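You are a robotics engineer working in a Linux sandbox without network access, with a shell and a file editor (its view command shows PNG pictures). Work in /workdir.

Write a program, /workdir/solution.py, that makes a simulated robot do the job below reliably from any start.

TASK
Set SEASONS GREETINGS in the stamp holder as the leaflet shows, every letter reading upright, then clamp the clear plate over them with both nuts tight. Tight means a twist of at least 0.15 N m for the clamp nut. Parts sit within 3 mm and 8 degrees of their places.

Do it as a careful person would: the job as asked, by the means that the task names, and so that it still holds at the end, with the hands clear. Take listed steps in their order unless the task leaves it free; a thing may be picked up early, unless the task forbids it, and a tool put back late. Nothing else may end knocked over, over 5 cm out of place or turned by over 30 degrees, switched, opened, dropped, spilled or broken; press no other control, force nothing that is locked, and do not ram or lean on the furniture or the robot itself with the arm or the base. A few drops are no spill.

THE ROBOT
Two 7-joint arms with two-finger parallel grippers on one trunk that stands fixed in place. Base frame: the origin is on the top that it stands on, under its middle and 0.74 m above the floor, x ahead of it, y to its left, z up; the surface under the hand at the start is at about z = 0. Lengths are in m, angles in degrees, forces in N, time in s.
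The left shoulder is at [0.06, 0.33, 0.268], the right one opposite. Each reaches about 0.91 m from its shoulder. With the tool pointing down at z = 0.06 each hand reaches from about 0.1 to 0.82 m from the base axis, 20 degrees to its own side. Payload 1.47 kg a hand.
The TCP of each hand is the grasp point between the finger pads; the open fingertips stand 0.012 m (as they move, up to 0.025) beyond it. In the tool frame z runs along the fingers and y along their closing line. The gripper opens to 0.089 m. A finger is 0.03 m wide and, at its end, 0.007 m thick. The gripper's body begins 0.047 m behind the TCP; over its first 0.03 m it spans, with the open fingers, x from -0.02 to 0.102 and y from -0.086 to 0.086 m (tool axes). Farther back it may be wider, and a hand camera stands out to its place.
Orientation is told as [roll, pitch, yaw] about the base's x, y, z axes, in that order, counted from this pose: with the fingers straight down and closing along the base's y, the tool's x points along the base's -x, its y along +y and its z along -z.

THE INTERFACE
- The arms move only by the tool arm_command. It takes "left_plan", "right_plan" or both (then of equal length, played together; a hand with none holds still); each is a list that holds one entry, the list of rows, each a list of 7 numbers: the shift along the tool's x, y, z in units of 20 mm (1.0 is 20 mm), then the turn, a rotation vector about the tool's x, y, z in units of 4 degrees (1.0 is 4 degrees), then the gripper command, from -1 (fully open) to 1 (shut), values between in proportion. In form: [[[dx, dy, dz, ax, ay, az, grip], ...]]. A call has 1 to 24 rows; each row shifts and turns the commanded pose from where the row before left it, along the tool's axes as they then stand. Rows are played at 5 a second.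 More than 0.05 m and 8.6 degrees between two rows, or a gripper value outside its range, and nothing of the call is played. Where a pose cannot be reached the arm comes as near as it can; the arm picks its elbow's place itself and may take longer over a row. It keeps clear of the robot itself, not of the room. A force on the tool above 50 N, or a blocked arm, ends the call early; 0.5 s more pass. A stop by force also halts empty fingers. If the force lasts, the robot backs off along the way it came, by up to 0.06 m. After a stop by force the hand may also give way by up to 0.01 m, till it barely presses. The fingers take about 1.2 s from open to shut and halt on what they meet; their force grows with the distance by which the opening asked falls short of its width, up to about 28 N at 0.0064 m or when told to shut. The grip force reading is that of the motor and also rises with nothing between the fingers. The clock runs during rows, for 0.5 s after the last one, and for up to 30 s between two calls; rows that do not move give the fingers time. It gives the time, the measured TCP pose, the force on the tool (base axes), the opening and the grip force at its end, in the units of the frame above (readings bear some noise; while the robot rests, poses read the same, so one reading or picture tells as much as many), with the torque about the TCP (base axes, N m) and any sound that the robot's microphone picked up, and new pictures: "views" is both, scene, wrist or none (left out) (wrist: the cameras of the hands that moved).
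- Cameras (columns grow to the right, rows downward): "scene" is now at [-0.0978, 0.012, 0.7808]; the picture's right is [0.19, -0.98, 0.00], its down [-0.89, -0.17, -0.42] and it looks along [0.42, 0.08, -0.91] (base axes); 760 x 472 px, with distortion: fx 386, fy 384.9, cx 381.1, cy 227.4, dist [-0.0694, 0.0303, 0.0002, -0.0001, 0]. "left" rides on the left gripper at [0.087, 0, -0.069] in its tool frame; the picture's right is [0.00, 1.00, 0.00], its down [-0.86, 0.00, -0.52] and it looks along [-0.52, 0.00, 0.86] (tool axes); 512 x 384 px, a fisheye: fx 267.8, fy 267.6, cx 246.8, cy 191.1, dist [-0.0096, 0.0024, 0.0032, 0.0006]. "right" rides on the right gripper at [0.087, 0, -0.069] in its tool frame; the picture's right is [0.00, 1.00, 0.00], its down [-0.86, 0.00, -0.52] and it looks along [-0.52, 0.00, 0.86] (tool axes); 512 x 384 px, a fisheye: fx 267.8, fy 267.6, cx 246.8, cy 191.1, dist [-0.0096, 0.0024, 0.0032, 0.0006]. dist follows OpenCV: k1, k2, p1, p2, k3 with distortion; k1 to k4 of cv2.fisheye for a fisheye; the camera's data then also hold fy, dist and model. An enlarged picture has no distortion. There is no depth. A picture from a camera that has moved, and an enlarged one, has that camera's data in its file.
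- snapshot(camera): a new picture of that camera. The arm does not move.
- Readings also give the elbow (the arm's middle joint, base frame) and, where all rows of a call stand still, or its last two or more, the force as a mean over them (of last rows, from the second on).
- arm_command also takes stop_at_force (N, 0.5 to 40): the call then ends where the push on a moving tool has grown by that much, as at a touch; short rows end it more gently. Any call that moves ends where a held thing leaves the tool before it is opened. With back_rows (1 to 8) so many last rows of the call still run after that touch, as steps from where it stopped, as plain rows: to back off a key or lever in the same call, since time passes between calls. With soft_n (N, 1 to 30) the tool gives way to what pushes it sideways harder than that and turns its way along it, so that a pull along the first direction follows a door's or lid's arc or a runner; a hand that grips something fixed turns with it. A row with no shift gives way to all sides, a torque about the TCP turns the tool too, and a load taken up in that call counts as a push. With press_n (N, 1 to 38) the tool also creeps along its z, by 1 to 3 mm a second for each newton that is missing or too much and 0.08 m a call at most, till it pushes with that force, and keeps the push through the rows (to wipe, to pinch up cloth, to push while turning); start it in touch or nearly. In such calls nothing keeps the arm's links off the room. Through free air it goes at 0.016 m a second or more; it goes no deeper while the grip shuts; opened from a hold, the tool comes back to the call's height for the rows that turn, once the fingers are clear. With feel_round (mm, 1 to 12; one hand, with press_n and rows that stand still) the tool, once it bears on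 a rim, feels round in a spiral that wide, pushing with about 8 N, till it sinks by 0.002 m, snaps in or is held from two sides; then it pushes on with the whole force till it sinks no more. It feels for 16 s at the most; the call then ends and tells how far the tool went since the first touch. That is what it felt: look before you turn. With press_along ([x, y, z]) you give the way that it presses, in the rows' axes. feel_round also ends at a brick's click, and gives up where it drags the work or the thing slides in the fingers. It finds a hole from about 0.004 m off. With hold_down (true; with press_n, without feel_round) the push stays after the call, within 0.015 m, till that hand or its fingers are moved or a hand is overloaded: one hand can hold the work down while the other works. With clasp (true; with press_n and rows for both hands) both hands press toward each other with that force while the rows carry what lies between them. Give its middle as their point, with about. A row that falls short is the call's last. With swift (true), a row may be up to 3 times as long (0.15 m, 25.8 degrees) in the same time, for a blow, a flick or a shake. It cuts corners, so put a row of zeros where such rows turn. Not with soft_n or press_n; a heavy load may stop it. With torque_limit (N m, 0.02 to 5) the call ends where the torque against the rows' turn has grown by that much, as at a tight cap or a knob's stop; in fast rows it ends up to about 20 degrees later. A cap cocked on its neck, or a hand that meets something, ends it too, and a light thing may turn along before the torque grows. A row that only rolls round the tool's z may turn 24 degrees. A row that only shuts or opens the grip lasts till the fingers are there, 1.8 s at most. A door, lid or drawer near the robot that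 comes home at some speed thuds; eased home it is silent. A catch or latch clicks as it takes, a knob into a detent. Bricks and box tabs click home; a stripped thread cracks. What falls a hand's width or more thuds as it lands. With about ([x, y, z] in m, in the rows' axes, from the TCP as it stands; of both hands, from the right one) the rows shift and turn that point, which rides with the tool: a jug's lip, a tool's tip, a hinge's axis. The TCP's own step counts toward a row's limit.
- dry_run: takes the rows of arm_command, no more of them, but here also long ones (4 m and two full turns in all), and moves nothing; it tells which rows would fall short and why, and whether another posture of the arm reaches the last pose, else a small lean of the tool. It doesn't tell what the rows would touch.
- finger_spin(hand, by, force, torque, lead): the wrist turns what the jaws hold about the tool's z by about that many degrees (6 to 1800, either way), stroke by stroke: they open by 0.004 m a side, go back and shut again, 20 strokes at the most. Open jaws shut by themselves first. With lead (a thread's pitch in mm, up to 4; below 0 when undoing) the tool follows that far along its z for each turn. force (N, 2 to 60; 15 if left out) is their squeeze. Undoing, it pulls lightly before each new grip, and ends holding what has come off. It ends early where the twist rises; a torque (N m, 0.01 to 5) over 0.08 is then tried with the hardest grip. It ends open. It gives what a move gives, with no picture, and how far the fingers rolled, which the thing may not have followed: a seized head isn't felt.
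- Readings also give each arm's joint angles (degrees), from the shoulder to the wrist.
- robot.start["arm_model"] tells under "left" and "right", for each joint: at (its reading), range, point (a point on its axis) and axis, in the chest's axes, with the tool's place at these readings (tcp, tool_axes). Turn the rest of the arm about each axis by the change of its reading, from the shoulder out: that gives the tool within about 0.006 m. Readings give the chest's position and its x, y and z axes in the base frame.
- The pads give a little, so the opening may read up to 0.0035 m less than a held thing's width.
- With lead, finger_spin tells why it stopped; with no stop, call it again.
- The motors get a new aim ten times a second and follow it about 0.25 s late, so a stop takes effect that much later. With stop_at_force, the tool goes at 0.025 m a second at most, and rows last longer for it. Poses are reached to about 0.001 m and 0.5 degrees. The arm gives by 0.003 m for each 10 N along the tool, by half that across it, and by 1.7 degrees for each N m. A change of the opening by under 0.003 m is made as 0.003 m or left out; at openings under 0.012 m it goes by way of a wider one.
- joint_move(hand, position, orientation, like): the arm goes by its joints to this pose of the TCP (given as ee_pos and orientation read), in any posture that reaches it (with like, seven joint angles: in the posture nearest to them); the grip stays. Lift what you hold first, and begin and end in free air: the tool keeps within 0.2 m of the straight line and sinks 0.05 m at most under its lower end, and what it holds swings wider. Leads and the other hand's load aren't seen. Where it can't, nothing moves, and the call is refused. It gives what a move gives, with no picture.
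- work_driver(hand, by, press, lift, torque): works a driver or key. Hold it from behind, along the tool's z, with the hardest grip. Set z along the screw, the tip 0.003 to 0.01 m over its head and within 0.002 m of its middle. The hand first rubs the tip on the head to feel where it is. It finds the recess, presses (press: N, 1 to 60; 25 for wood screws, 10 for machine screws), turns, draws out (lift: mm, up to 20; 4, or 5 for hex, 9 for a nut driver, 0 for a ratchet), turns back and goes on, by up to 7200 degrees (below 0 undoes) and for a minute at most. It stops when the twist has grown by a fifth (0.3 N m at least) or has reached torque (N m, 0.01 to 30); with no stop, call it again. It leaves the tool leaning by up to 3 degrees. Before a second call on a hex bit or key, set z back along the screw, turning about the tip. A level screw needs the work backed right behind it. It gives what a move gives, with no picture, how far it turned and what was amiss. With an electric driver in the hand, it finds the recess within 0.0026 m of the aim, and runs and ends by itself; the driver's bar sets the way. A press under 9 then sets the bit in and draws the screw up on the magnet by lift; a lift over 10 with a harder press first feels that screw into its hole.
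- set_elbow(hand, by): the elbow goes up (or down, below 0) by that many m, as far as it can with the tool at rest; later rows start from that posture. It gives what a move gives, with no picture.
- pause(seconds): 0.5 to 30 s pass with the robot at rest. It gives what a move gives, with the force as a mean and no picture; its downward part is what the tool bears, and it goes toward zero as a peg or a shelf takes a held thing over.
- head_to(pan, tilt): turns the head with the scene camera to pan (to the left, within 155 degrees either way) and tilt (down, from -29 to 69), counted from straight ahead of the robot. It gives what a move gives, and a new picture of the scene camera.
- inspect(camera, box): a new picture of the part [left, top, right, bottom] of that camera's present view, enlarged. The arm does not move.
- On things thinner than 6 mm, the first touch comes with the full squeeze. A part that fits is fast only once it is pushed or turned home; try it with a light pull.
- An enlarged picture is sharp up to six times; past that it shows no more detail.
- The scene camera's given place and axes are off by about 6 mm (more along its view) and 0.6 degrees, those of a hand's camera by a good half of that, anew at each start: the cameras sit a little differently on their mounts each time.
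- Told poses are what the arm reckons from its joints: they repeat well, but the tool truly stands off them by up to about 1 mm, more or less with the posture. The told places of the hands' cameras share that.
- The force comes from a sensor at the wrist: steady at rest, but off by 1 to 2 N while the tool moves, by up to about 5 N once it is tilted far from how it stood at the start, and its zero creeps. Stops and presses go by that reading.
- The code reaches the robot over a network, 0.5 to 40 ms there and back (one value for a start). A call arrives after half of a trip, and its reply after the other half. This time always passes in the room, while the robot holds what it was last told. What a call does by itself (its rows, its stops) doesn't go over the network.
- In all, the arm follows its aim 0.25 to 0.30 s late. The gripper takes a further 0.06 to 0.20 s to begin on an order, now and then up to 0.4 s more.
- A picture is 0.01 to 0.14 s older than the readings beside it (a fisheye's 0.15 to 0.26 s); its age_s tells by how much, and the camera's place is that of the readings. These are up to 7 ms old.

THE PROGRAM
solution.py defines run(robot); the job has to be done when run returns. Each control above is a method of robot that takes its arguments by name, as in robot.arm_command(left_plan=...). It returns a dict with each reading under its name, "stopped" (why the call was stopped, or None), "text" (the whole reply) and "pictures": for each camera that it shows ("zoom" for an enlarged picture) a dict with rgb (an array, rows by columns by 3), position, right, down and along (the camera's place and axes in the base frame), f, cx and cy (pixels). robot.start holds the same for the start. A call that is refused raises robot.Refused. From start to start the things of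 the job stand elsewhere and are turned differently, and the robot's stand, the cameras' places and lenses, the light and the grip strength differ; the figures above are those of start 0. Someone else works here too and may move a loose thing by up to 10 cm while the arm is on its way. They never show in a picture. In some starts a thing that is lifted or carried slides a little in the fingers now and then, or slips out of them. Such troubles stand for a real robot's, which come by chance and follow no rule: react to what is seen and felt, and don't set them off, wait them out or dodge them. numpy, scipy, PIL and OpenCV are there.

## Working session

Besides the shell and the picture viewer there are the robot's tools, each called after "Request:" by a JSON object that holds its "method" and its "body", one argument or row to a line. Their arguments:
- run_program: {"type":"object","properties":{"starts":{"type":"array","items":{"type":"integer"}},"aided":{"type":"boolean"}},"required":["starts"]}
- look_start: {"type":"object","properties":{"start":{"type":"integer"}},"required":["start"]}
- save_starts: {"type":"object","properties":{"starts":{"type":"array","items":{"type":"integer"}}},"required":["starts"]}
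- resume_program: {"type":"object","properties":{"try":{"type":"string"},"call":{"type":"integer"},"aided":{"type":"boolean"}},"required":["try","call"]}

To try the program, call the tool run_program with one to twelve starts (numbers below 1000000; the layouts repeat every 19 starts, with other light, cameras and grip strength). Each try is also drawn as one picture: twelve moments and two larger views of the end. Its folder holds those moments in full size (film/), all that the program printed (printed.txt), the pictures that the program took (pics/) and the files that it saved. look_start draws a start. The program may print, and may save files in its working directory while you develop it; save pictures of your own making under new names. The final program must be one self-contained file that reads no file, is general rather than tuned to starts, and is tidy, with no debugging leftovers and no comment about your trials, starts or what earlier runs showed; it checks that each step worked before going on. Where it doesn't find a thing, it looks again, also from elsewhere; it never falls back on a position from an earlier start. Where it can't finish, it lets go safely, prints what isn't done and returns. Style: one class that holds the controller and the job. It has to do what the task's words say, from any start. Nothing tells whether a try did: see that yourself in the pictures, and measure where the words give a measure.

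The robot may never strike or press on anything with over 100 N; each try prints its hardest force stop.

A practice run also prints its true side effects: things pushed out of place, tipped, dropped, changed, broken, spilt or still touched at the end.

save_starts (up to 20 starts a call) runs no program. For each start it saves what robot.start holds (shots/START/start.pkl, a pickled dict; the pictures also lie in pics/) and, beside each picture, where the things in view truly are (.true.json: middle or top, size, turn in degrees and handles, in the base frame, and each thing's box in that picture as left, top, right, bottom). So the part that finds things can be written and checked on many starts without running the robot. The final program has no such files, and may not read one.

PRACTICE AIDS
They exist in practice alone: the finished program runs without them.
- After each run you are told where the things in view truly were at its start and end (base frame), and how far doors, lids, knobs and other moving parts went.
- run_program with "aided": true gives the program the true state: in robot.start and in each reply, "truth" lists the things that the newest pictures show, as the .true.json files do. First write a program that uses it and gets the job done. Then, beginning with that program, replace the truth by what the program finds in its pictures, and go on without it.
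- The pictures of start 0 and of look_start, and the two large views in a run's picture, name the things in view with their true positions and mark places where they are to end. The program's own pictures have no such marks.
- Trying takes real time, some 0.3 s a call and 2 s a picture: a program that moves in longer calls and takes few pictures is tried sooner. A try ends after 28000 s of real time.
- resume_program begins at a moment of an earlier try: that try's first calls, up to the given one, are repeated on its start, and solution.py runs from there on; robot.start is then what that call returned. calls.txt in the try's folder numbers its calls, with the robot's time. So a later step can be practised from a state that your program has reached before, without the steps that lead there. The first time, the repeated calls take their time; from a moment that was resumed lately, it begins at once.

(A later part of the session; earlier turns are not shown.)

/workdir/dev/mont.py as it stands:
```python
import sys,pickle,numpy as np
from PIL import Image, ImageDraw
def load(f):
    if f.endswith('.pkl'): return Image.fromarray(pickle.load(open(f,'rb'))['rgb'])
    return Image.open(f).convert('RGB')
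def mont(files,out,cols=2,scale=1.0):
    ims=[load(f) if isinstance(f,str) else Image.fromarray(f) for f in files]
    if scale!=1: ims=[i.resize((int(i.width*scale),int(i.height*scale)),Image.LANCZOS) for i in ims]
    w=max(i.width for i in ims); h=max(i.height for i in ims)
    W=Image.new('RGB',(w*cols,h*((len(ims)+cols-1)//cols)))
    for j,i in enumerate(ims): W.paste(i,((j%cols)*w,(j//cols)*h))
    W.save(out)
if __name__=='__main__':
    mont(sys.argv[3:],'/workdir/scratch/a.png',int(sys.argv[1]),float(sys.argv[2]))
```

View /workdir/runs/048_start138/film.png

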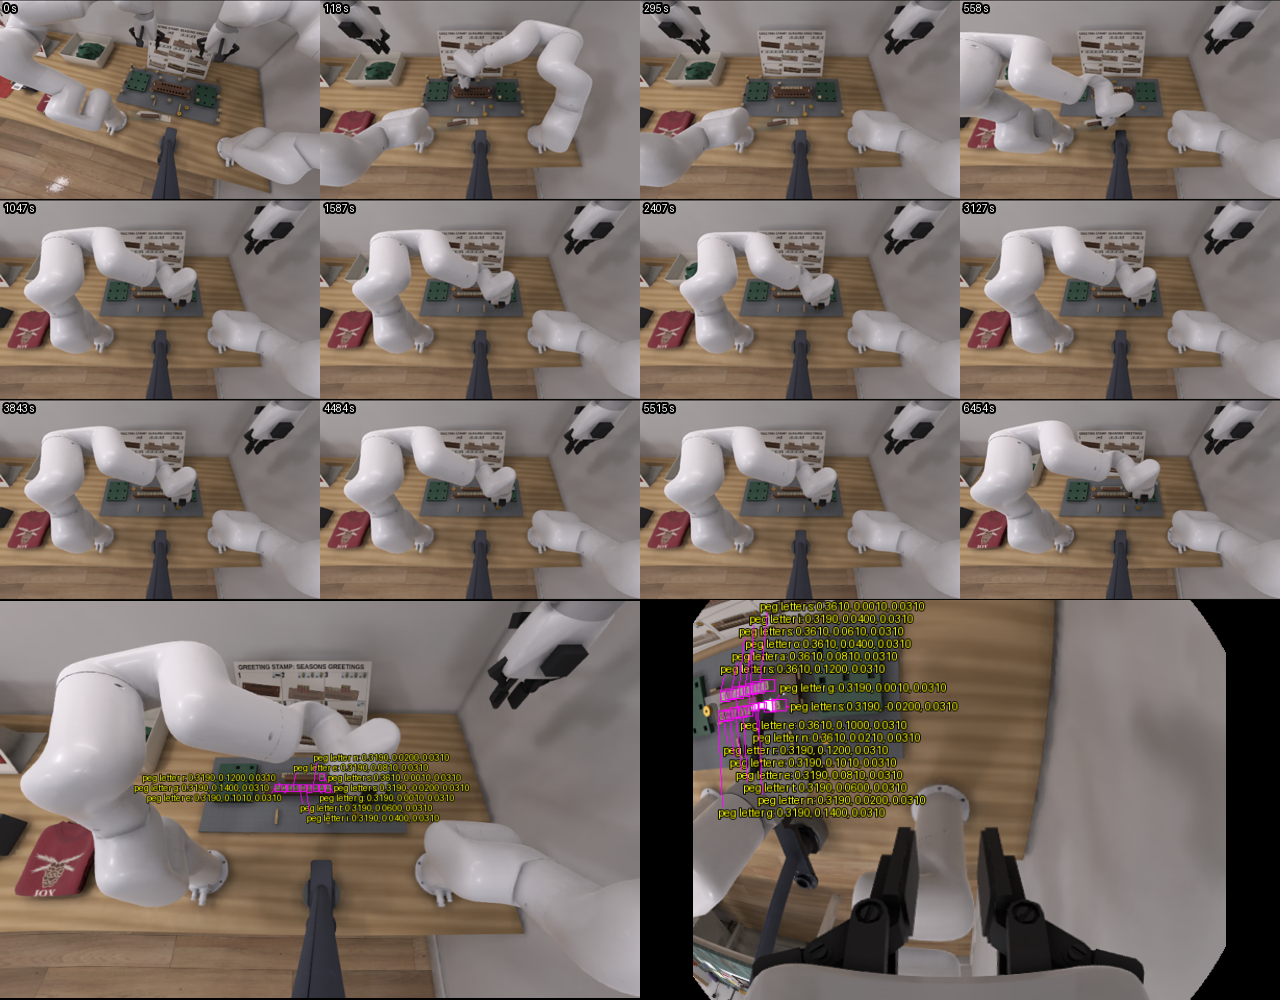

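```bash
cd /workdir && grep " c40[0-4] " runs/048_start138/log.txt | cut -c1-200; cat dev/sv.py; python3 dev/sv.py 048_start138 2 1 398 404 416 423; cat src/d_search.py | sed -n 175,334p
```

```text
 591.8   809 c400   glide right err [-0.9  0.   0. ] [-0.2 -0.  -0. ] z 100.0 F [-0.1, 0.2, -0.9] w 18.1 
 594.5   813 c401   glide right err [-0.7  0.6  2. ] [-0.1  0.2  0.1] z 82.5 F [-0.5, -0.4, 2.8] w 18.1 
 597.0   818 c403   glide right err [ 0.2 -0.7 -1.3] [ 0. -0.  0.] z 124.6 F [-0.1, 0.3, 0.2] w 28.4 
 597.0   820 c404     fit v404 sup 0.74 [339.14  58.97  53.3 ] [-1.1 -0.8  0.1]
 597.0   820 c404     fit v404 sup 0.90 [339.07  58.52  53.57] [-0.5 -0.6 -0. ]
 597.0   820 c404     fit v404 sup 0.55 [338.07  59.01  59.46] [1.3 0.9 0.6]
 597.0   820 c404     fit v404 sup 0.78 [338.08  59.32  59.88] [2.  0.8 0.6]
 597.0   820 c404     fit v404 sup 0.75 [338.94  59.52  54.02] [-2.7 -0.2 -0. ]
 597.0   820 c404     fit v404 sup 0.95 [339.04  59.79  53.98] [-2.4 -0.5  0. ]
 597.0   820 c404     fit v404 sup 0.66 [339.5   58.7   47.56] [-4.7 -0.6 -0.1]
 597.0   820 c404     fit v404 sup 0.53 [339.51  58.8   47.52] [-4.7 -0.6 -0.2]
 597.0   821 c404     fit v404 sup 0.65 [338.92  58.46  56.52] [ 2.2 -0.6  0.2]
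 597.0   821 c404     fit v404 sup 0.66 [338.93  58.49  55.64] [ 1.7 -0.4  0.1]
 597.0   821 c404     fit v404 sup 0.51 [338.59  57.99  59.19] [ 3.6 -0.4  0.5]
 597.0   821 c404     fit v404 sup 0.77 [338.52  58.08  59.4 ] [ 4.3 -0.3  0.6]
 597.0   821 c404     fit v404 sup 0.65 [339.47  59.16  47.8 ] [-7.  -0.5 -0.2]
 597.0   821 c404     fit v404 sup 0.42 [339.5   59.16  47.69] [-6.9 -0.6 -0.2]
 597.0   821 c404     fit v404 sup 0.59 [339.46  58.59  50.32] [-7.8 -1.1 -0.2]
 597.0   821 c404     fit v404 sup 0.53 [339.58  58.73  50.15] [-7.8 -1.3 -0.3]
 597.0   821 c404     fit v404 sup 0.56 [340.36  56.97  51.37] [ 5.7 -4.1 -0.2]
 597.0   821 c404     fit v404 sup 0.50 [340.37  57.03  51.4 ] [ 5.4 -4.1  0. ]
 597.0   821 c404     fit v404 sup 0.56 [340.09  57.1   51.4 ] [ 5.6 -3.2 -0.3]
 597.0   821 c404     fit v404 sup 0.52 [340.26  57.03  51.51] [ 5.3 -3.6 -0. ]
 597.0   822 c404     fit v404 sup 0.72 [339.17  58.93  53.26] [-1.1 -0.9  0. ]
 597.0   822 c404     fit v404 sup 0.90 [339.09  58.52  53.55] [-0.5 -0.7 -0.1]
 597.0   822 c404     fit v404 sup 0.65 [339.    58.85  55.3 ] [ 0.4 -0.6  0.1]
 597.0   822 c404     fit v404 sup 0.59 [339.    58.5   54.82] [ 0.6 -0.4 -0. ]
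 597.0   823 c404     fit v404 sup 0.52 [339.18  58.61  49.23] [-3.7 -0.1  0. ]
 597.0   823 c404     fit v404 sup 0.55 [339.15  58.79  49.42] [-3.2 -0.1  0.1]
 597.0   823 c404     fit v404 sup 0.66 [339.51  58.7   47.58] [-4.7 -0.6 -0.1]
 597.0   823 c404     fit v404 sup 0.53 [339.52  58.81  47.53] [-4.7 -0.7 -0.2]
 597.0   823 c404     fit v404 sup 0.52 [338.65  58.    57.57] [ 2.3 -0.2  0.4]
 597.0   823 c404     fit v404 sup 0.70 [338.72  58.26  56.91] [ 2.4 -0.1  0.3]
 597.0   823 c404     fit v404 sup 0.65 [338.92  58.46  56.5 ] [ 2.2 -0.6  0.2]
 597.0   823 c404     fit v404 sup 0.68 [338.94  58.49  55.6 ] [ 1.7 -0.4  0.1]
 597.0   824 c404     fit v404 sup 0.67 [339.56  57.87  48.07] [-6.7 -0.8 -0.2]
 597.0   824 c404     fit v404 sup 0.60 [339.57  57.93  47.82] [-6.5 -0.8 -0.2]
 597.0   824 c404     fit v404 sup 0.68 [339.37  58.36  47.  ] [-6.4 -0.2 -0.2]
 597.0   824 c404     fit v404 sup 0.59 [339.39  58.35  47.  ] [-6.2 -0.2 -0.2]
 597.0   825 c404     fit v404 sup 0.48 [338.93  56.86  50.3 ] [8.  0.4 0.1]
 597.0   825 c404     fit v404 sup 0.49 [338.93  56.88  50.3 ] [7.6 0.4 0.2]
 597.0   825 c404     fit v404 sup 0.40 [340.23  54.94  53.89] [ 7.9 -5.4  0. ]
 597.0   825 c404     fit v404 sup 0.26 [340.3   54.76  53.89] [ 8.1 -5.3  0.3]
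 597.0   825 c404 measure plate None [338.94  59.52  54.02] [-2.7 -0.2 -0. ] tilt 3 
 597.0   825 c404 plan nut ('left', None, [425.0, 45.0, 18.0], 'tilt 0/0', [-0.0, -0.0, 19.0], 'FINAL')
# python3 dev/sv.py RUNDIR cols scale id id ...   -> scratch/a.png with fits drawn (id:  plain picture with 'n' suffix)
import sys,pickle,cv2,numpy as np,glob
sys.path.insert(0,'/workdir/dev')
from mont import mont
d=glob.glob('/workdir/runs/'+sys.argv[1]+'*')[0];fits=[]
try:
    f=open(d+'/fits.pkl','rb')
    while 1: fits.append(pickle.load(f))
except Exception: pass
ims=[];z=float(sys.argv[3])
for a in sys.argv[4:]:
    i=int(a.rstrip('n'));v=pickle.load(open(d+'/v%04d.pkl'%i,'rb'));im=cv2.resize(cv2.imdecode(v.image,1),None,fx=z,fy=z,interpolation=cv2.INTER_AREA if z<1 else cv2.INTER_CUBIC)
    if not a.endswith('n'):
        for k,(j,px,s) in enumerate([f for f in fits if f[0]==i][-2:]):
            for u in px: cv2.circle(im,tuple(int(x) for x in ((u+.5)*z-.5)*16),14,[(0,255,0),(255,0,255)][k],-1,cv2.LINE_AA,4)
    cv2.putText(im,str(i),(3,14),0,.5,(255,255,0),1);ims.append(im)
mont(ims,'/workdir/scratch/a.png',int(sys.argv[2]))
    reach = (pictures.half + span) * pictures.step
    grey = flattened(view, plane_points(face, (reach, reach), pictures.step)).mean(axis=2)
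    windows = sliding_window_view(grey, pictures.disc.shape)[:, :, pictures.disc]
    scores = standardised(windows) @ pictures.rows.T
    row, column, index = np.unravel_index(np.argmax(scores), scores.shape)
    letter, turn = pictures.names[index]
    shift = (span - row) * pictures.step, (span - column) * pictures.step
    return letter, face @ frame((*shift, -8), (0, 0, turn)), float(scores.max())


def point_on_floor(view, pixel):
    """The middle of a small part at a pixel, on the holder or a rack if it shows these, else on the mat."""
    points = [point_at(view, pixel, level + 5) for level in (HOLDER_TOP, RACK_TOP, MAT_TOP)]
    return next((point for point in points if floor_under(view.jig, point) > point[2] - 6), points[-1])


def find_standing_pegs(view):
    height = MAT_TOP + 35
    size = pixel_size(view, point_at(view, np.array(view.image.shape[1::-1]) / 2, height))
    grey = cv2.GaussianBlur(view.image.mean(axis=2), (0, 0), 0.7)
    ground = cv2.morphologyEx(grey, cv2.MORPH_CLOSE, np.ones((round(2 / size) * 2 + 1,) * 2))
    found = []
    for pixels in patches(grey < 0.55 * ground, 10 / size ** 2):
        if 6 < np.ptp(pixels, axis=0).max() * size < 17:
            face = frame(point_at(view, (pixels.min(axis=0) + pixels.max(axis=0)) / 2, height))
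            letter, pose, score = read_letter(view, face, LETTERS_ANY_WAY, 4)
            if score > 0.82 and in_picture(view, project(view, face[:3, 3]), 9 / size):
                pose, support = fit_shape(view, LETTER_SHAPES[letter], pose, (1, 0.7), (2, 2, 0.1, 0.1, 0.1, 4))
                found.append((support, new_part("peg", pose, letter)))
    return found


def find_nut(view, point):
    """A nut in any posture near a point, and its support."""
    flat = best_of(locate(view, NUT_SHAPE, [frame(point, (turn, 0, 0))], 10, (4, 4, 3, 1, 1, 1), "nut")
                   for turn in (0, 180))
    tilted = locate(view, NUT_SHAPE, [placed(turn, point) for turn in leanings(10, 180)], 10,
                    (4, 4, 3, 15, 15, 15), "nut", count=14)
    return clearly_better(flat, tilted, 0.1)


def find_nuts(view):
    """Nuts show as patches of brass or, where the light glances off them, as larger pale ones."""
    brass, found = coloured_like("nut", view.image), []
    for mask, least in ((brass, 120), (brass | coloured_like("glare", view.image), 300)):
        for pixels in patches(mask, 150):
            middle = point_on_floor(view, pixels.mean(axis=0))
            if least < len(pixels) * pixel_size(view, middle) ** 2 < 900 and in_picture(view, pixels, 1).all():
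                pose, support = find_nut(view, middle)
                found.append((support, new_part("nut", pose)))
    return found


def fit_plate(view, pose, sigmas, **prior):
    """The plate at a pose, and its support.  The handle shows best, so it counts twice."""
    pose, whole = fit_shape(view, PLATE_SHAPE, pose, REACHES, sigmas, **prior)
    _, handle = fit_shape(view, HANDLE_SHAPE, pose, REACHES[2:], (0.8,) * 6)
    return pose, (whole + handle) / 2


def find_plate(view, guess):
    """The plate near a pose, level or propped up, and its support."""
    top, fits = frame((0, 0, 20)), []
    for _ in range(2):
        level = levelled(guess @ top)
        for pitch in (0, -4, 4, -8, 8):
            poses = [raised(level @ frame(turn=(pitch, 0, yaw)) @ frame(turn=(0, roll, 0)) @ inverse(top), lift)
                     for roll in range(-30, 31, 6) for yaw in (0, -2, 2) for lift in (0, -4, 4, -8, 8, 12)]
            fits += [fit_plate(view, pose, (4, 4, 3, 4, 4, 4))
                     for pose in search(view, PLATE_SHAPE, poses, 12, "plate", count=2)]
        guess, support = best_of(fits)
    return guess, support


def find_plates(view):
    fits = [find_plate(view, raised(guess, 12)) for guess in brown_bars(view, 30, 110)]
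    return [(support, new_part("plate", pose)) for pose, support in fits]


def wooden_corners(view):
    """Where wood-coloured things in front of the trunk have corners, each with its strength."""
    middle = point_at(view, np.array(view.image.shape[1::-1]) / 2 - 0.5, 15)
    half = np.array(view.image.shape[1::-1]) * pixel_size(view, middle) / 2
    small = resampled(view, middle, 1.0, half.astype(int))
    wood = cv2.morphologyEx(coloured_like("peg", small.image).astype(np.uint8), cv2.MORPH_OPEN, np.ones((6, 6)))
    near_wood = cv2.dilate(wood, np.ones((3, 3)))
    lines = np.array([cv2.GaussianBlur(layer * near_wood, (0, 0), 8) for layer in edge_evidence(small.image)])
    strength = np.minimum(lines, np.roll(lines, 4, axis=0)).max(axis=0)
    peaks = np.argwhere((strength >= cv2.dilate(strength, np.ones((25, 25)))) & (strength > 0.03))
    found = [(strength[row, column], point_on_floor(small, np.array([column, row]))) for row, column in peaks
             if in_picture(small, np.array([column, row]), 14)]
    return [(strength, point) for strength, point in found if point[0] > 50 and shows(view, point[None])[0]]


def find_fallen_peg(view, point):
    """A peg in any posture near a point, and its support."""
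    middle = frame((0, 0, 9))
    poses = [pose @ middle for turn in leanings(12, 180)
             for pose in turned_about(placed(turn, point), range(0, 90, 18))]
    return locate(view, PEG_SHAPE, poses, 20, (4, 4, 3, 15, 15, 15), "peg", count=12)


def find_again(view, part):
    """The pose that a close view shows for a known part, and its support."""
    if part.kind == "plate":
        return find_plate(view, part.pose)
    if part.kind == "nut":
        pose, support = find_nut(view, middle_of(part))
        fit = min(turned_about(pose, range(0, 360, 3)), key=lambda turned: angle(turned, part.pose)), support
    else:
        fit = locate(view, shape_of(part), turned_about(part.pose, (0, -8, 8)), 12, (4, 4, 3, 6, 6, 6), "peg")
        if fit[1] < 0.65:
            fit = best_of([fit, find_fallen_peg(view, middle_of(part))])
    if fit[1] < 0.7:
        centre = fit[0][:3, 3]
        depths = [placed(fit[0], along_sight(view, centre, centre[2] + lift)) for lift in (-18, -9, 9, 18, 27)]
        fit = clearly_better(fit, best_of(fit_shape(view, KINDS[part.kind].shape, pose, REACHES, (4, 4, 3, 8, 8, 8))
                                          for pose in depths), 0.08)
    return fit


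def find_held(view, part, expected, tool, in_holder):
    """The pose of a part that may have slid or tipped between the fingers, and its support."""
    def tipped(turn, slide=0):
        return placed(frame(turn=turn * tool[:3, 1]) @ expected, expected[:3, 3] + slide * tool[:3, 2])

    shape, poses = shape_of(part), [tipped(turn) for turn in range(-30, 31, 6)]
    prior, firm = {"anchor": expected, "axes": tool}, (0.4, 0.5, 0.5, 0.6, 2, 0.6)
    fit = fit_shape(view, shape, expected, (1.5, 1, 0.7, 0.5), firm, **prior)
    if fit[1] < 0.7 or distance(fit[0], expected) > 1.2:
        for sigmas in ((0.5, 0.5, 5, 0.6, 3, 0.6), (4, 0.5, 5, 0.6, 15, 0.6)):
            fit = clearly_better(fit, locate(view, shape, poses, 10, sigmas, part.kind, **prior), 0.04)
    if fit[1] < 0.55 and not in_holder:
        poses = [placed(frame(turn=turn * tool[:3, 2]) @ pose, pose[:3, 3])
                 for pose in poses for turn in range(-20, 21, 10)]
        fit = clearly_better(fit, locate(view, shape, poses, 10, (4, 2, 5, 8, 15, 12), part.kind, **prior), 0.1)
    if part.kind == "plate":
        # Its two ends are seen from very different sides, so no shift across the picture stands for a slide.
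        slid = best_of(fit_plate(view, tipped(turn, slide), (2, 0.5, 2, 0.6, 2, 0.6), axes=tool)
                       for slide in range(0, 13, 2) for turn in range(-12, 13, 2))
        fit = clearly_better(fit_plate(view, fit[0], firm, axes=tool), slid, 0.08)
    return fit


def rested(view, part, most):
    """A part's pose, moved along the line of sight by no more than that till it rests on something."""
    pose, centre = part.pose, part.pose[:3, 3]
    if tilt(pose) < 8:
        for seat in moved(view.jig, KINDS[part.kind].seats):
            point = along_sight(view, centre, seat[2])
            if np.linalg.norm(point - seat) < 5 and abs(seat[2] - centre[2]) < most:
                return placed(pose, point)
    lowest = corners_of(solids_of(part))[..., 2].min()
    for level in (MAT_TOP, 0, RACK_TOP, HOLDER_TOP):
        point = along_sight(view, centre, centre[2] - lowest + level)
        if abs(floor_under(view.jig, point) - level) < 0.5 and abs(level - lowest) < most:
            return placed(pose, point)
    return pose
```

View /workdir/scratch/a.png

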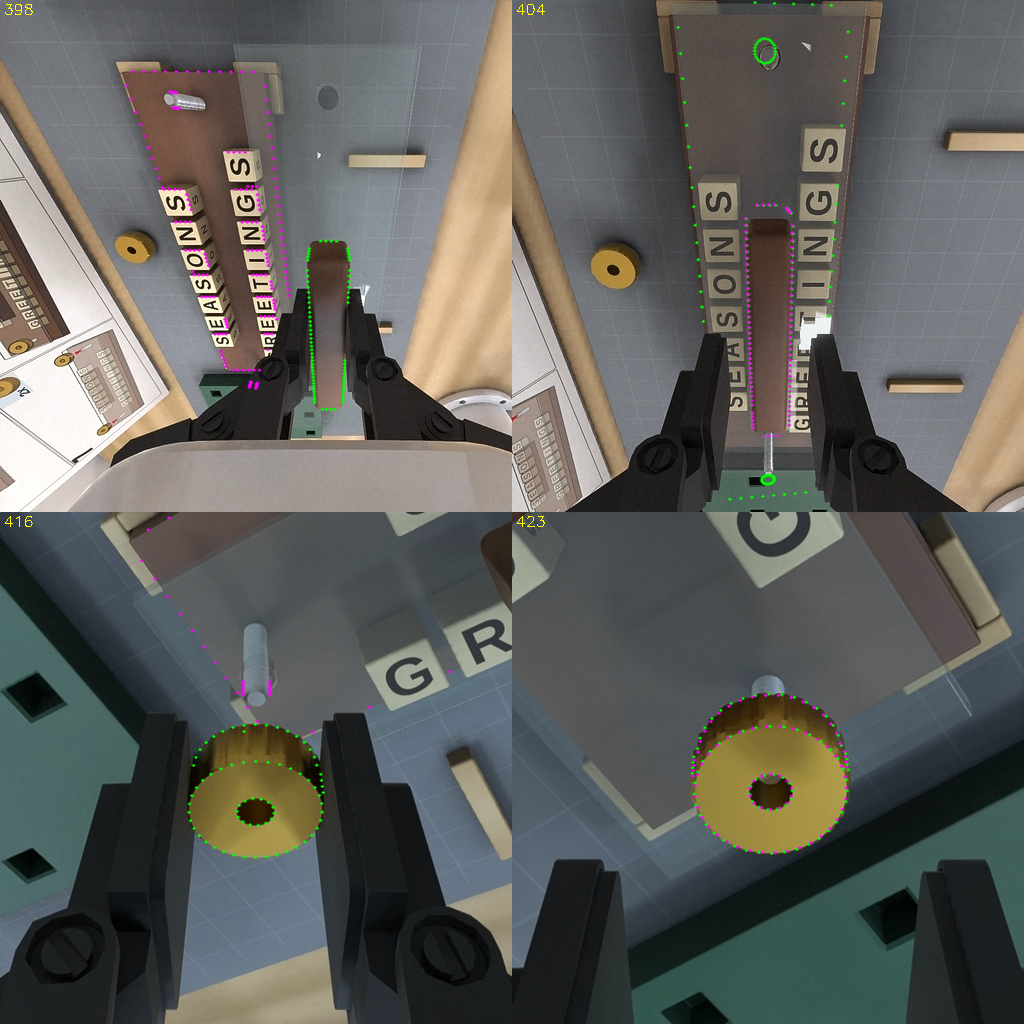

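```bash
cd /workdir && for s in 131 135 122; do echo "== $s"; grep -v "locate\| fit \| read " runs/048_start$s/log.txt | grep -B6 -A3 "MISHAP" | cut -c1-250; done
```

```text
== 131
  73.8   155 c48 measure peg S [473.03 154.06  36.97] [-0.   0.  39.3] tilt 0 
  73.8   155 c48 plan S ('left', 'S', [473.0, 154.0, 37.0], 'tilt 0/0', [-0.0, 0.0, 20.5], 'FINAL')
  75.5   157 c49   glide left err [-0.5 -0.5  0.1] [0.  0.1 0. ] z 79.6 F [-0.3, 0.1, -0.2] w 25.9 
  77.4   158 c50   glide left err [-0.4 -0.4 -0.4] [0.  0.1 0.1] z 57.1 F [-0.1, 0.2, -0.5] w 25.9 
  80.5   162 c52   glide left err [-0.4 -0.7  0.3] [ 0. -0. -0.] z 127.5 F [-0.3, -0.1, 0.0] w 15.9 
  82.0   163 c53   stopped joint_move stopped (left hand): the held thing left the tool; the commanded pose is now the measured one [[-0.4, 0.1, -0.4], [0.2, -0.1, 0.0]]
  82.0   163 c53 MISHAP in swing the left hand was stopped on its way
  82.0   163 c53 RECOVER holds False
  84.6   165 c55   glide left err [-0.   0.4  0.4] [ 0. -0.  0.] z 173.3 F [-0.1, 0.1, -0.5] w 25.9 
  86.5   167 c56   travel left [300. 380. 440.] [-11. -39.  -1. 115.  -0. 104. -12.]
--
 563.6   730 c364   glide left err [ 0.1 -0.1  1.3] [-0.1  0.3 -0.4] z 60.2 F [-1.3, 1.8, 3.8] w 15.9 
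 566.5   733 c366   glide left err [-0.2  0.7 -0.1] [0. 0. 0.] z 105.1 F [-0.5, 0.2, -0.2] w 25.9 
 566.5   734 c367 measure peg G [368.25   0.11  40.01] [-0.  -0.  -0.2] tilt 0 
 566.5   737 c367 plan S ('left', None, [591.0, 239.0, 8.0], 'tilt 58/60', [-9.0, 9.5, 24.0], ('aside', [423.0, 269.0, 35.0], 90))
 574.3   742 c371   travel left [590. 294.  52.] [ -18.   36.    2.  110.   67.   66. -143.]
 575.3   743 c372   glide left err [ 0.3  0.1 -0.4] [ 0.3 -0.1 -0. ] z 51.8 F [0.3, 0.9, -0.8] w 44.8 
 575.3   751 c373 MISHAP in measure a peg is not where it was seen
 575.3   751 c373 RECOVER holds False
 578.7   753 c374   glide left err [-0.4  0.5  0.4] [-0. -0.  0.] z 76.0 F [0.7, 0.9, -1.0] w 44.8 
 582.0   755 c375   travel left [300. 380. 440.] [-11. -39.  -0. 115.  -0. 104. -11.]
== 135
 794.0  1127 c411 measure nut None [ 216.54 -201.32   12.42] [ 69.8 -68.5 -68.5] tilt 90 
 794.0  1135 c411 plan nut ('right', None, [217.0, -201.0, 12.0], 'tilt 15/60', [-8.0, -0.0, 23.5], ('aside', [285.0, -165.0, 21.0], 30))
 801.1  1139 c412   glide right err [-0.1 -0.1 -0.4] [-0.1  0.2 -0.3] z 56.0 F [-0.7, -0.6, -0.7] w 34.6 
 803.1  1141 c413   glide right err [-0.3 -0.3 -0. ] [-0.3 -0.3  0.3] z 35.1 F [-0.8, -0.8, -0.7] w 34.6 
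 805.2  1143 c415   glide right err [ 0.1 -0.9  0.7] [-0.3 -0.  -0.1] z 41.2 F [-1.7, -6.6, 8.9] w 20.5 
 806.5  1144 c416   stopped joint_move stopped (right hand): the held thing left the tool; the commanded pose is now the measured one [[-0.1, -0.8, 0.3], [-0.7, -0.8, -0.8]]
 806.5  1144 c416 MISHAP in swing the right hand was stopped on its way
 806.5  1144 c416 RECOVER holds False
 809.3  1146 c418   glide right err [-0.3 -0.5 -0.2] [ 0. -0.  0.] z 95.7 F [-0.8, -0.9, -1.0] w 34.9 
 810.6  1148 c419   glide right err [-0.5 -0.5  0.4] [ 0. -0.  0.] z 140.1 F [-0.8, -0.9, -1.1] w 34.9 
== 122
 234.1   383 c163 measure peg G [ 502.12 -161.17   37.1 ] [-0.   0.  69.3] tilt 0 
 234.1   383 c163 plan G ('right', 'G', [502.0, -161.0, 37.0], 'tilt 0/0', [-0.0, 0.0, 20.5], 'FINAL')
 235.7   384 c164   glide right err [0.1 0.5 0.2] [0.  0.1 0.3] z 79.8 F [-0.1, 0.0, 0.1] w 26.1 
 237.7   385 c165   glide right err [ 0.4  0.2 -0.1] [-0.2  0.2 -0. ] z 57.5 F [0.0, 0.1, -0.1] w 26.1 
 240.5   388 c167   stopped arm_command stopped in row 6 (right hand): the held thing left the tool; the commanded pose is now the measured one [[0.2, 0.3, -0.3], [-0.2, 0.0, -0.1]]
 240.5   388 c167   glide right err [-0.1 -0.2  0.1] [ 0.1 -0.   0. ] z 127.6 F [-0.2, 0.0, -0.1] w 0.0 STOP
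 240.5   388 c167 MISHAP in pick the peg is not between the fingers
 240.5   388 c167 RECOVER holds False
 243.2   390 c169   glide right err [-0.6 -0.3  0.5] [-0.  0.  0.] z 173.1 F [0.1, 0.2, 0.1] w 26.1 
 244.9   391 c170   travel right [ 300. -350.  440.] [ -4. -40.  -0. 116.  -0. 104.  -5.]
--
 419.4   608 c280   glide left err [0.1 0.7 0.3] [0.4 0.2 0.1] z 75.0 F [-0.3, 0.8, 0.8] w 26.1 
 421.4   610 c281   glide left err [-0.  -0.1  0. ] [-0.1 -0.3 -0. ] z 59.2 F [-0.4, 0.8, 1.1] w 26.1 
 424.4   614 c283   glide left err [0.6 0.  0.3] [ 0.1 -0.1  0. ] z 129.5 F [-0.4, 0.7, 0.7] w 16.0 
 428.1   618 c285   travel left [415. 240. 111.] [ 34.  -2.   3. 147. -57.  57. 138.]
 429.1   620 c286   stopped arm_command stopped in row 4 (left hand): the held thing left the tool; the commanded pose is now the measured one [[1.2, -0.7, -1.4], [-0.6, 0.4, 0.2]]
 429.1   620 c286   glide left err [ 0.2  0.5 -0.1] [ 0.  -0.1  0.5] z 81.2 F [1.2, -0.7, -1.4] w 0.0 STOP
 429.1   620 c286 MISHAP in reach the left hand was stopped on its way
 429.1   620 c286 RECOVER holds False
 431.8   622 c288   glide left err [-0.3 -0.3  0.1] [-0.  -0.1 -0.1] z 113.3 F [1.0, -0.2, -1.8] w 26.1 
 435.5   624 c289   travel left [300. 380. 440.] [-11. -39.  -0. 115.  -0. 104. -11.]
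--
 458.1   669 c301   glide left err [-0.4 -0.  -0.2] [-0.2 -0.   0.1] z 68.5 F [0.4, 1.2, 0.4] w 26.1 
 458.1   670 c302 measure peg None [372.97 442.37   8.13] [  20.9 -116.2 -116.1] tilt 90 
 458.1   671 c302 plan I ('left', None, [373.0, 442.0, 8.0], 'tilt 38/52', [9.0, -0.0, 24.0], ('aside', [285.0, -65.0, 37.0], 0))
 460.6   672 c303   glide left err [-0.4 -0.2 -0.2] [ 0.3  0.  -0. ] z 49.9 F [0.4, 1.2, 0.3] w 26.1 
 462.5   674 c304   glide left err [-0.4 -0.2  0.2] [-0.2  0.  -0.1] z 32.8 F [0.4, 1.3, 0.0] w 26.1 
 465.3   677 c306   glide left err [0.2 0.1 0.5] [ 0. -0. -0.] z 103.2 F [0.3, 1.0, 0.1] w 16.0 
 468.4   680 c307 MISHAP in call joint_move was refused: it found no way there; nothing moved
 468.4   680 c307   REFUSED left [298. -44.  94.] [-0.39 -0.69 -0.61] [  38.   11.    0.  139.   74.   55. -141.] from [  5. -19.   1. 156.  36.  57. 155.]
 469.3   682 c308 MISHAP in call joint_move was refused: it found no way there; nothing moved
 469.3   682 c308   REFUSED left [298. -44.  94.] [-0.39 -0.69 -0.61] [  38.   11.    0.  139.   74.   55. -141.] from [  4. -24.   1. 153.  34.  64. 160.]
 477.7   690 c311   travel left [298. -44.  94.] [  32.   11.    6.  139.   74.   54. -141.]
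 478.8   691 c312   glide left err [ 0.6 -0.1  0.5] [-0.   0.1 -0.1] z 64.9 F [-0.6, 0.6, 1.1] w 16.0 
--
 605.8   849 c406 measure plate None [201.65 151.65  13.  ] [  1.5  -4.4 -29.5] tilt 5 
 605.8   849 c406 plan plate ('right', None, [202.0, 152.0, 13.0], 'tilt 5/0', [-15.0, 0.0, 29.0], 'FINAL')
 610.3   852 c407   glide right err [0.1 0.1 0.1] [ 0.   0.2 -0. ] z 64.6 F [-0.1, -0.1, 0.3] w 29.3 
 612.2   854 c408   glide right err [0.5 0.1 0.1] [-0.1 -0.3  0.1] z 42.7 F [0.0, 0.2, 0.6] w 29.3 
 615.3   860 c410   glide right err [0.1 0.1 0.5] [0.1 0.  0. ] z 113.2 F [-0.1, -0.1, -1.0] w 17.9 
 617.5   863 c411   stopped joint_move stopped (right hand): the held thing left the tool; the commanded pose is now the measured one [[0.2, 0.0, -0.3], [2.4, -0.7, 0.4]]
 617.5   863 c411 MISHAP in swing the right hand was stopped on its way
 617.5   863 c411 RECOVER holds False
 620.2   864 c413   glide right err [-3.2  2.  -0.3] [-0.  0. -0.] z 178.0 F [0.0, -0.1, 0.3] w 28.1 
 622.8   866 c414   travel right [ 300. -350.  440.] [ -4. -40.  -0. 115.  -0. 104.  -4.]
--
 657.2   924 c437 held shift [0.39 0.74 0.02] [ 0.  -1.6 -0.1] goal [ 0.73 -0.27 -0.19] 
 661.4   928 c438   glide right err [0.6 0.3 0.4] [-0.  -0.2 -0.1] z 116.1 F [-0.3, -0.3, -0.9] w 17.9 
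 663.0   929 c439   glide right err [-0.1 -0.4  0.3] [-0.1 -0.1 -0.1] z 100.0 F [0.3, -0.1, -0.8] w 17.9 
 665.1   933 c440   stopped arm_command stopped in row 8 (right hand): the force on the tool changed [[0.3, -0.1, -0.3], [-0.3, -0.1, 0.9]]
 665.1   933 c440   glide right err [ 0.7  1.2 13. ] [0.9 0.1 0.1] z 93.2 F [-0.3, -0.1, 0.9] w 17.9 STOP
 682.2   975 c441   text right joints allow a turn about the tool's z of: [250.0, -170.0] | the right tool went since the first touch: [0.0023, 0.0, -0.001]
 682.2   975 c441 MISHAP in insert the plate does not go in
 682.2   975 c441 RECOVER holds True
 683.6   977 c442   glide right err [-1.1 -2.5 -4.4] [-0.2  0.2  0.1] z 127.6 F [-0.3, 0.1, -1.2] w 17.9 STOP
 689.6   983 c446   travel right [250. 119. 111.] [ 66.  11.   3. 124. -12.  43. -93.]
```

```bash
cd /workdir && grep -v "locate\| fit \| read " runs/048_start122/log.txt | awk '$3>="c414" && length($3)==4' | head -62 | cut -c1-200; python3 dev/sv.py 048_start122 2 1 428 437 447 449n 2>&1 | tail -1; ls runs/048_start122/v04[2-7]*.pkl | tr '\n' ' ' | sed 's/runs.048_start122.//g'
```

```text
 622.8   866 c414   travel right [ 300. -350.  440.] [ -4. -40.  -0. 115.  -0. 104.  -4.]
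 622.8   891 c423 survey nut(294,336,18) nut(236,-137,18) plate(260,117,32 t12)
 622.8   899 c424 plan plate ('right', None, [260.0, 117.0, 32.0], 'tilt 12/0', [-15.0, 0.0, 29.0], 'FINAL')
 639.4   900 c425   travel right [231. 115. 101.] [ 70.   8.   1. 131. -17.  35. -87.]
 640.3   901 c426   glide right err [-0.1  0.3  0.1] [-0.1  0.  -0.3] z 101.5 F [0.0, 0.3, -0.3] w 28.1 
 640.3   906 c427 measure plate None [268.59 115.51  29.62] [-6.1 -5.8 81.4] tilt 8 
 640.3   906 c427 plan plate ('right', None, [269.0, 116.0, 30.0], 'tilt 8/0', [-15.0, 0.0, 29.0], 'FINAL')
 644.9   908 c428   glide right err [ 0.2  0.2 -0.1] [ 0.4 -0.2  0.2] z 78.0 F [0.0, -0.4, -0.2] w 28.1 
 646.9   910 c429   glide right err [ 0.4  0.6 -0. ] [ 0.1 -0.1 -0.2] z 56.3 F [0.0, -0.2, 0.2] w 28.1 
 649.9   914 c431   glide right err [0.6 0.9 0.6] [-0.2  0.1  0.1] z 127.0 F [0.1, 0.1, -1.0] w 17.9 
 655.9   920 c435   travel right [321.  75. 146.] [ 55.   8.   2. 122.  -0.  51. -32.]
 657.2   921 c436   glide right err [ 0.  -0.2 -0.3] [-0.   0.1  0.3] z 115.6 F [0.3, -0.1, -0.8] w 17.9 
 657.2   924 c437 held shift [0.39 0.74 0.02] [ 0.  -1.6 -0.1] goal [ 0.73 -0.27 -0.19] 
 661.4   928 c438   glide right err [0.6 0.3 0.4] [-0.  -0.2 -0.1] z 116.1 F [-0.3, -0.3, -0.9] w 17.9 
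 663.0   929 c439   glide right err [-0.1 -0.4  0.3] [-0.1 -0.1 -0.1] z 100.0 F [0.3, -0.1, -0.8] w 17.9 
 665.1   933 c440   stopped arm_command stopped in row 8 (right hand): the force on the tool changed [[0.3, -0.1, -0.3], [-0.3, -0.1, 0.9]]
 665.1   933 c440   glide right err [ 0.7  1.2 13. ] [0.9 0.1 0.1] z 93.2 F [-0.3, -0.1, 0.9] w 17.9 STOP
 682.2   975 c441   text right joints allow a turn about the tool's z of: [250.0, -170.0] | the right tool went since the first touch: [0.0023, 0.0, -0.001]
 682.2   975 c441 MISHAP in insert the plate does not go in
 682.2   975 c441 RECOVER holds True
 683.6   977 c442   glide right err [-1.1 -2.5 -4.4] [-0.2  0.2  0.1] z 127.6 F [-0.3, 0.1, -1.2] w 17.9 STOP
 689.6   983 c446   travel right [250. 119. 111.] [ 66.  11.   3. 124. -12.  43. -93.]
 691.0   985 c447   glide right err [ 0.2 -0.2  0.3] [ 0.3 -0.1 -0.1] z 81.6 F [0.2, 0.2, -1.0] w 17.9 
 693.6   989 c448   stopped arm_command stopped in row 11 (right hand): the force on the tool change [[0.1, 0.0, -0.2], [0.1, 0.1, -0.2]]
 693.6   989 c448   glide right err [ 0.3  0.4 10.5] [ 0.4 -0.5 -0.1] z 66.8 F [0.1, 0.1, -0.2] w 17.9 STOP
 696.2   992 c450   glide right err [-0.3 -0.  -0.7] [-0.  -0.   0.1] z 110.8 F [-0.2, 0.0, 0.2] w 28.5 
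 700.8   995 c453   travel right [ 300. -350.  440.] [ -4. -40.  -0. 115.  -0. 104.  -5.]
 700.8  1022 c462 survey nut(294,336,18) nut(236,-137,18) plate(261,118,30 t13)
 700.8  1032 c463 plan plate ('right', None, [261.0, 118.0, 30.0], 'tilt 13/0', [-15.0, -0.0, 29.0], 'FINAL')
 722.8  1034 c464   travel right [259. 112. 106.] [ 66.   9.   3. 130. -20.  35.  93.]
 723.7  1035 c465   glide right err [0.3 0.  0.6] [-0.   0.1  0. ] z 106.3 F [-0.1, 0.0, 0.5] w 28.5 
 723.7  1039 c466 measure plate None [259.2  118.08  27.51] [-7.5 -5.6 81.6] tilt 9 
 723.7  1039 c466 plan plate ('right', None, [259.0, 118.0, 28.0], 'tilt 9/0', [-15.0, -0.0, 29.0], 'FINAL')
 727.8  1041 c467   glide right err [-0.   0.6  0. ] [ 0.3 -0.1  0.1] z 80.2 F [0.2, 0.0, 0.3] w 28.5 
 729.7  1044 c468   glide right err [-0.2  1.2  1.5] [ 0.  -0.2  0.1] z 59.9 F [-1.7, -0.4, 3.6] w 28.5 
 732.6  1048 c470   glide right err [ 1.2 -0.6 -1.3] [-0.3  0.1 -0.1] z 129.0 F [0.0, 0.0, -1.0] w 17.9 
 734.7  1050 c471   travel right [321.  45. 148.] [ 59.   4.  -3. 127.   0.  50. 145.]
 736.0  1051 c472   glide right err [-0.1  0.1  0.2] [-0.1  0.1  0.1] z 117.7 F [0.2, 0.1, -1.0] w 17.9 
 736.0  1057 c473 held shift [ 0.25 -0.7  -3.58] [ 0.5  3.3 -0.2] goal [ 0.48 -0.04 -0.31] 
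 739.4  1060 c474   glide right err [0.3 0.3 0.1] [0.1 0.  0.2] z 114.1 F [0.1, -0.1, -0.7] w 17.9 
 739.4  1066 c475 held shift [-0.4   0.1  -0.61] [ 0.5  0.5 -0. ] goal [ 1.52 -0.18 -0.44] 
 743.7  1070 c476   glide right err [ 0.2 -0.4 -0.1] [-0.  -0.  -0.1] z 112.8 F [0.0, 0.1, -0.9] w 17.9 
 745.2  1072 c477   glide right err [-0.1 -0.6  0.2] [-0. -0. -0.] z 97.1 F [0.3, 0.3, -0.7] w 17.9 
 748.0  1077 c478   glide right err [-0.3  0.4  2.2] [-0.1 -0.1  0.1] z 79.6 F [-1.1, -0.6, 2.6] w 17.9 
 750.4  1085 c480   glide right err [ 0.3 -0.9 -0.9] [ 0.1 -0.   0. ] z 122.7 F [-0.1, 0.1, 0.2] w 28.5 
 750.4  1092 c481 measure plate None [391.42  60.52  53.64] [-0.4 -0.5  0. ] tilt 1 
 750.4  1093 c481 plan nut ('left', None, [236.0, -137.0, 18.0], 'tilt 0/0', [0.0, -0.0, 21.5], 'FINAL')
 758.5  1099 c483   travel right [ 300. -350.  440.] [ -5. -40.   0. 115.  -0. 104.  -4.]
 760.9  1101 c484   travel left [ 236. -137.   85.] [ 70.  17.  -1. 121.   0.  43. -21.]
 761.8  1101 c485   glide left err [ 0.2  0.1 -0.2] [0.1 0.  0. ] z 84.3 F [0.5, -0.3, -0.2] w 34.7 
 761.8  1103 c486 measure nut None [ 235.96 -136.26   18.02] [-0.  0. -0.] tilt 0 
 761.8  1103 c486 plan nut ('left', None, [236.0, -136.0, 18.0], 'tilt 0/0', [0.0, -0.0, 21.5], 'FINAL')
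 764.0  1105 c487   glide left err [ 0.   0.2 -0. ] [-0.4  0.1  0. ] z 61.5 F [0.6, -0.2, -0.4] w 34.7 
 765.9  1106 c488   glide left err [ 0.1 -0.  -0.1] [0.1 0.1 0. ] z 39.4 F [0.6, -0.4, -0.3] w 34.7 
 769.0  1110 c490   glide left err [ 0.1 -0.1 -0.1] [0. 0. 0.] z 109.2 F [0.7, -0.1, -0.6] w 24.6 
 772.2  1114 c492   travel left [390. 170. 141.] [ 25. -12.   1. 145.   0.  47. -64.]
 774.1  1115 c493   glide left err [-0.2  0.  -0.8] [-0.   0.  -0.1] z 110.6 F [0.5, -0.1, -0.4] w 24.6 
 774.1  1117 c494 held shift [-0.09  0.1  -0.22] [-0.1 -0.   0. ] goal [ 0.2   0.45 -0.14] 
 775.7  1118 c495   glide left err [ 0.1 -0.  -0.1] [0.  0.1 0.3] z 94.9 F [0.5, -0.1, -0.4] w 24.6 
 777.3  1121 c496   stopped arm_command stopped in row 5 (left hand): the force on the tool changed  [[0.2, -0.1, -0.1], [0.1, -0.1, 0.1]]
 777.3  1121 c496   glide left err [-0.4  0.2  7.7] [ 0.1 -0.   0.2] z 88.2 F [0.2, -0.1, -0.1] w 24.6 STOP
 840.0  1216 c497   text fingers rolled: 968.0 | strokes: 7
FileNotFoundError: [Errno 2] No such file or directory: '/workdir/runs/048_start122/v0428.pkl'
v0420.pkl v0421.pkl v0422.pkl v0423.pkl v0424.pkl v0427.pkl v0437.pkl v0454.pkl v0455.pkl v0456.pkl v0457.pkl v0458.pkl v0459.pkl v0460.pkl v0461.pkl v0462.pkl v0463.pkl v0466.pkl v0473.pkl v0475.pkl 
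```

```bash
cd /workdir && grep " c437 " runs/048_start122/log.txt | sort -k7 -n -r | head -8 | cut -c1-160;  grep " c437 " runs/048_start122/log.txt | head -3 | cut -c1-160; python3 dev/sv.py 048_start122 2 1.2 427n 437 473 475
```

```text
 657.2   922 c437     fit v437 sup 0.85 [320.72  59.38  87.5 ] [-1.6  0.1  0.4]
 657.2   923 c437     fit v437 sup 0.76 [320.17  61.2   82.73] [-10.3   0.4   1. ]
 657.2   924 c437 held shift [0.39 0.74 0.02] [ 0.  -1.6 -0.1] goal [ 0.73 -0.27 -0.19] 
 657.2   923 c437     fit v437 sup 0.74 [320.12  60.53  81.75] [-11.4   0.4   1.1]
 657.2   923 c437     fit v437 sup 0.74 [320.11  60.46  81.67] [-11.5   0.4   1.1]
 657.2   922 c437     fit v437 sup 0.71 [320.49  60.17  87.24] [0.4 0.7 0.5]
 657.2   922 c437     fit v437 sup 0.70 [320.54  61.24  86.03] [-5.1  0.5  0.5]
 657.2   922 c437     fit v437 sup 0.69 [320.41  60.47  87.41] [0.8 0.9 0.5]
 657.2   922 c437     fit v437 sup 0.26 [320.44  60.05  86.99] [0.3 0.7 0.8]
 657.2   922 c437     locate v437 sup 0.40 [320.32  60.37  85.3 ] [-6.6  0.6  0.7]
 657.2   922 c437     locate v437 sup 0.45 [320.3   61.37  85.25] [-6.8  0.5  0.7]
```

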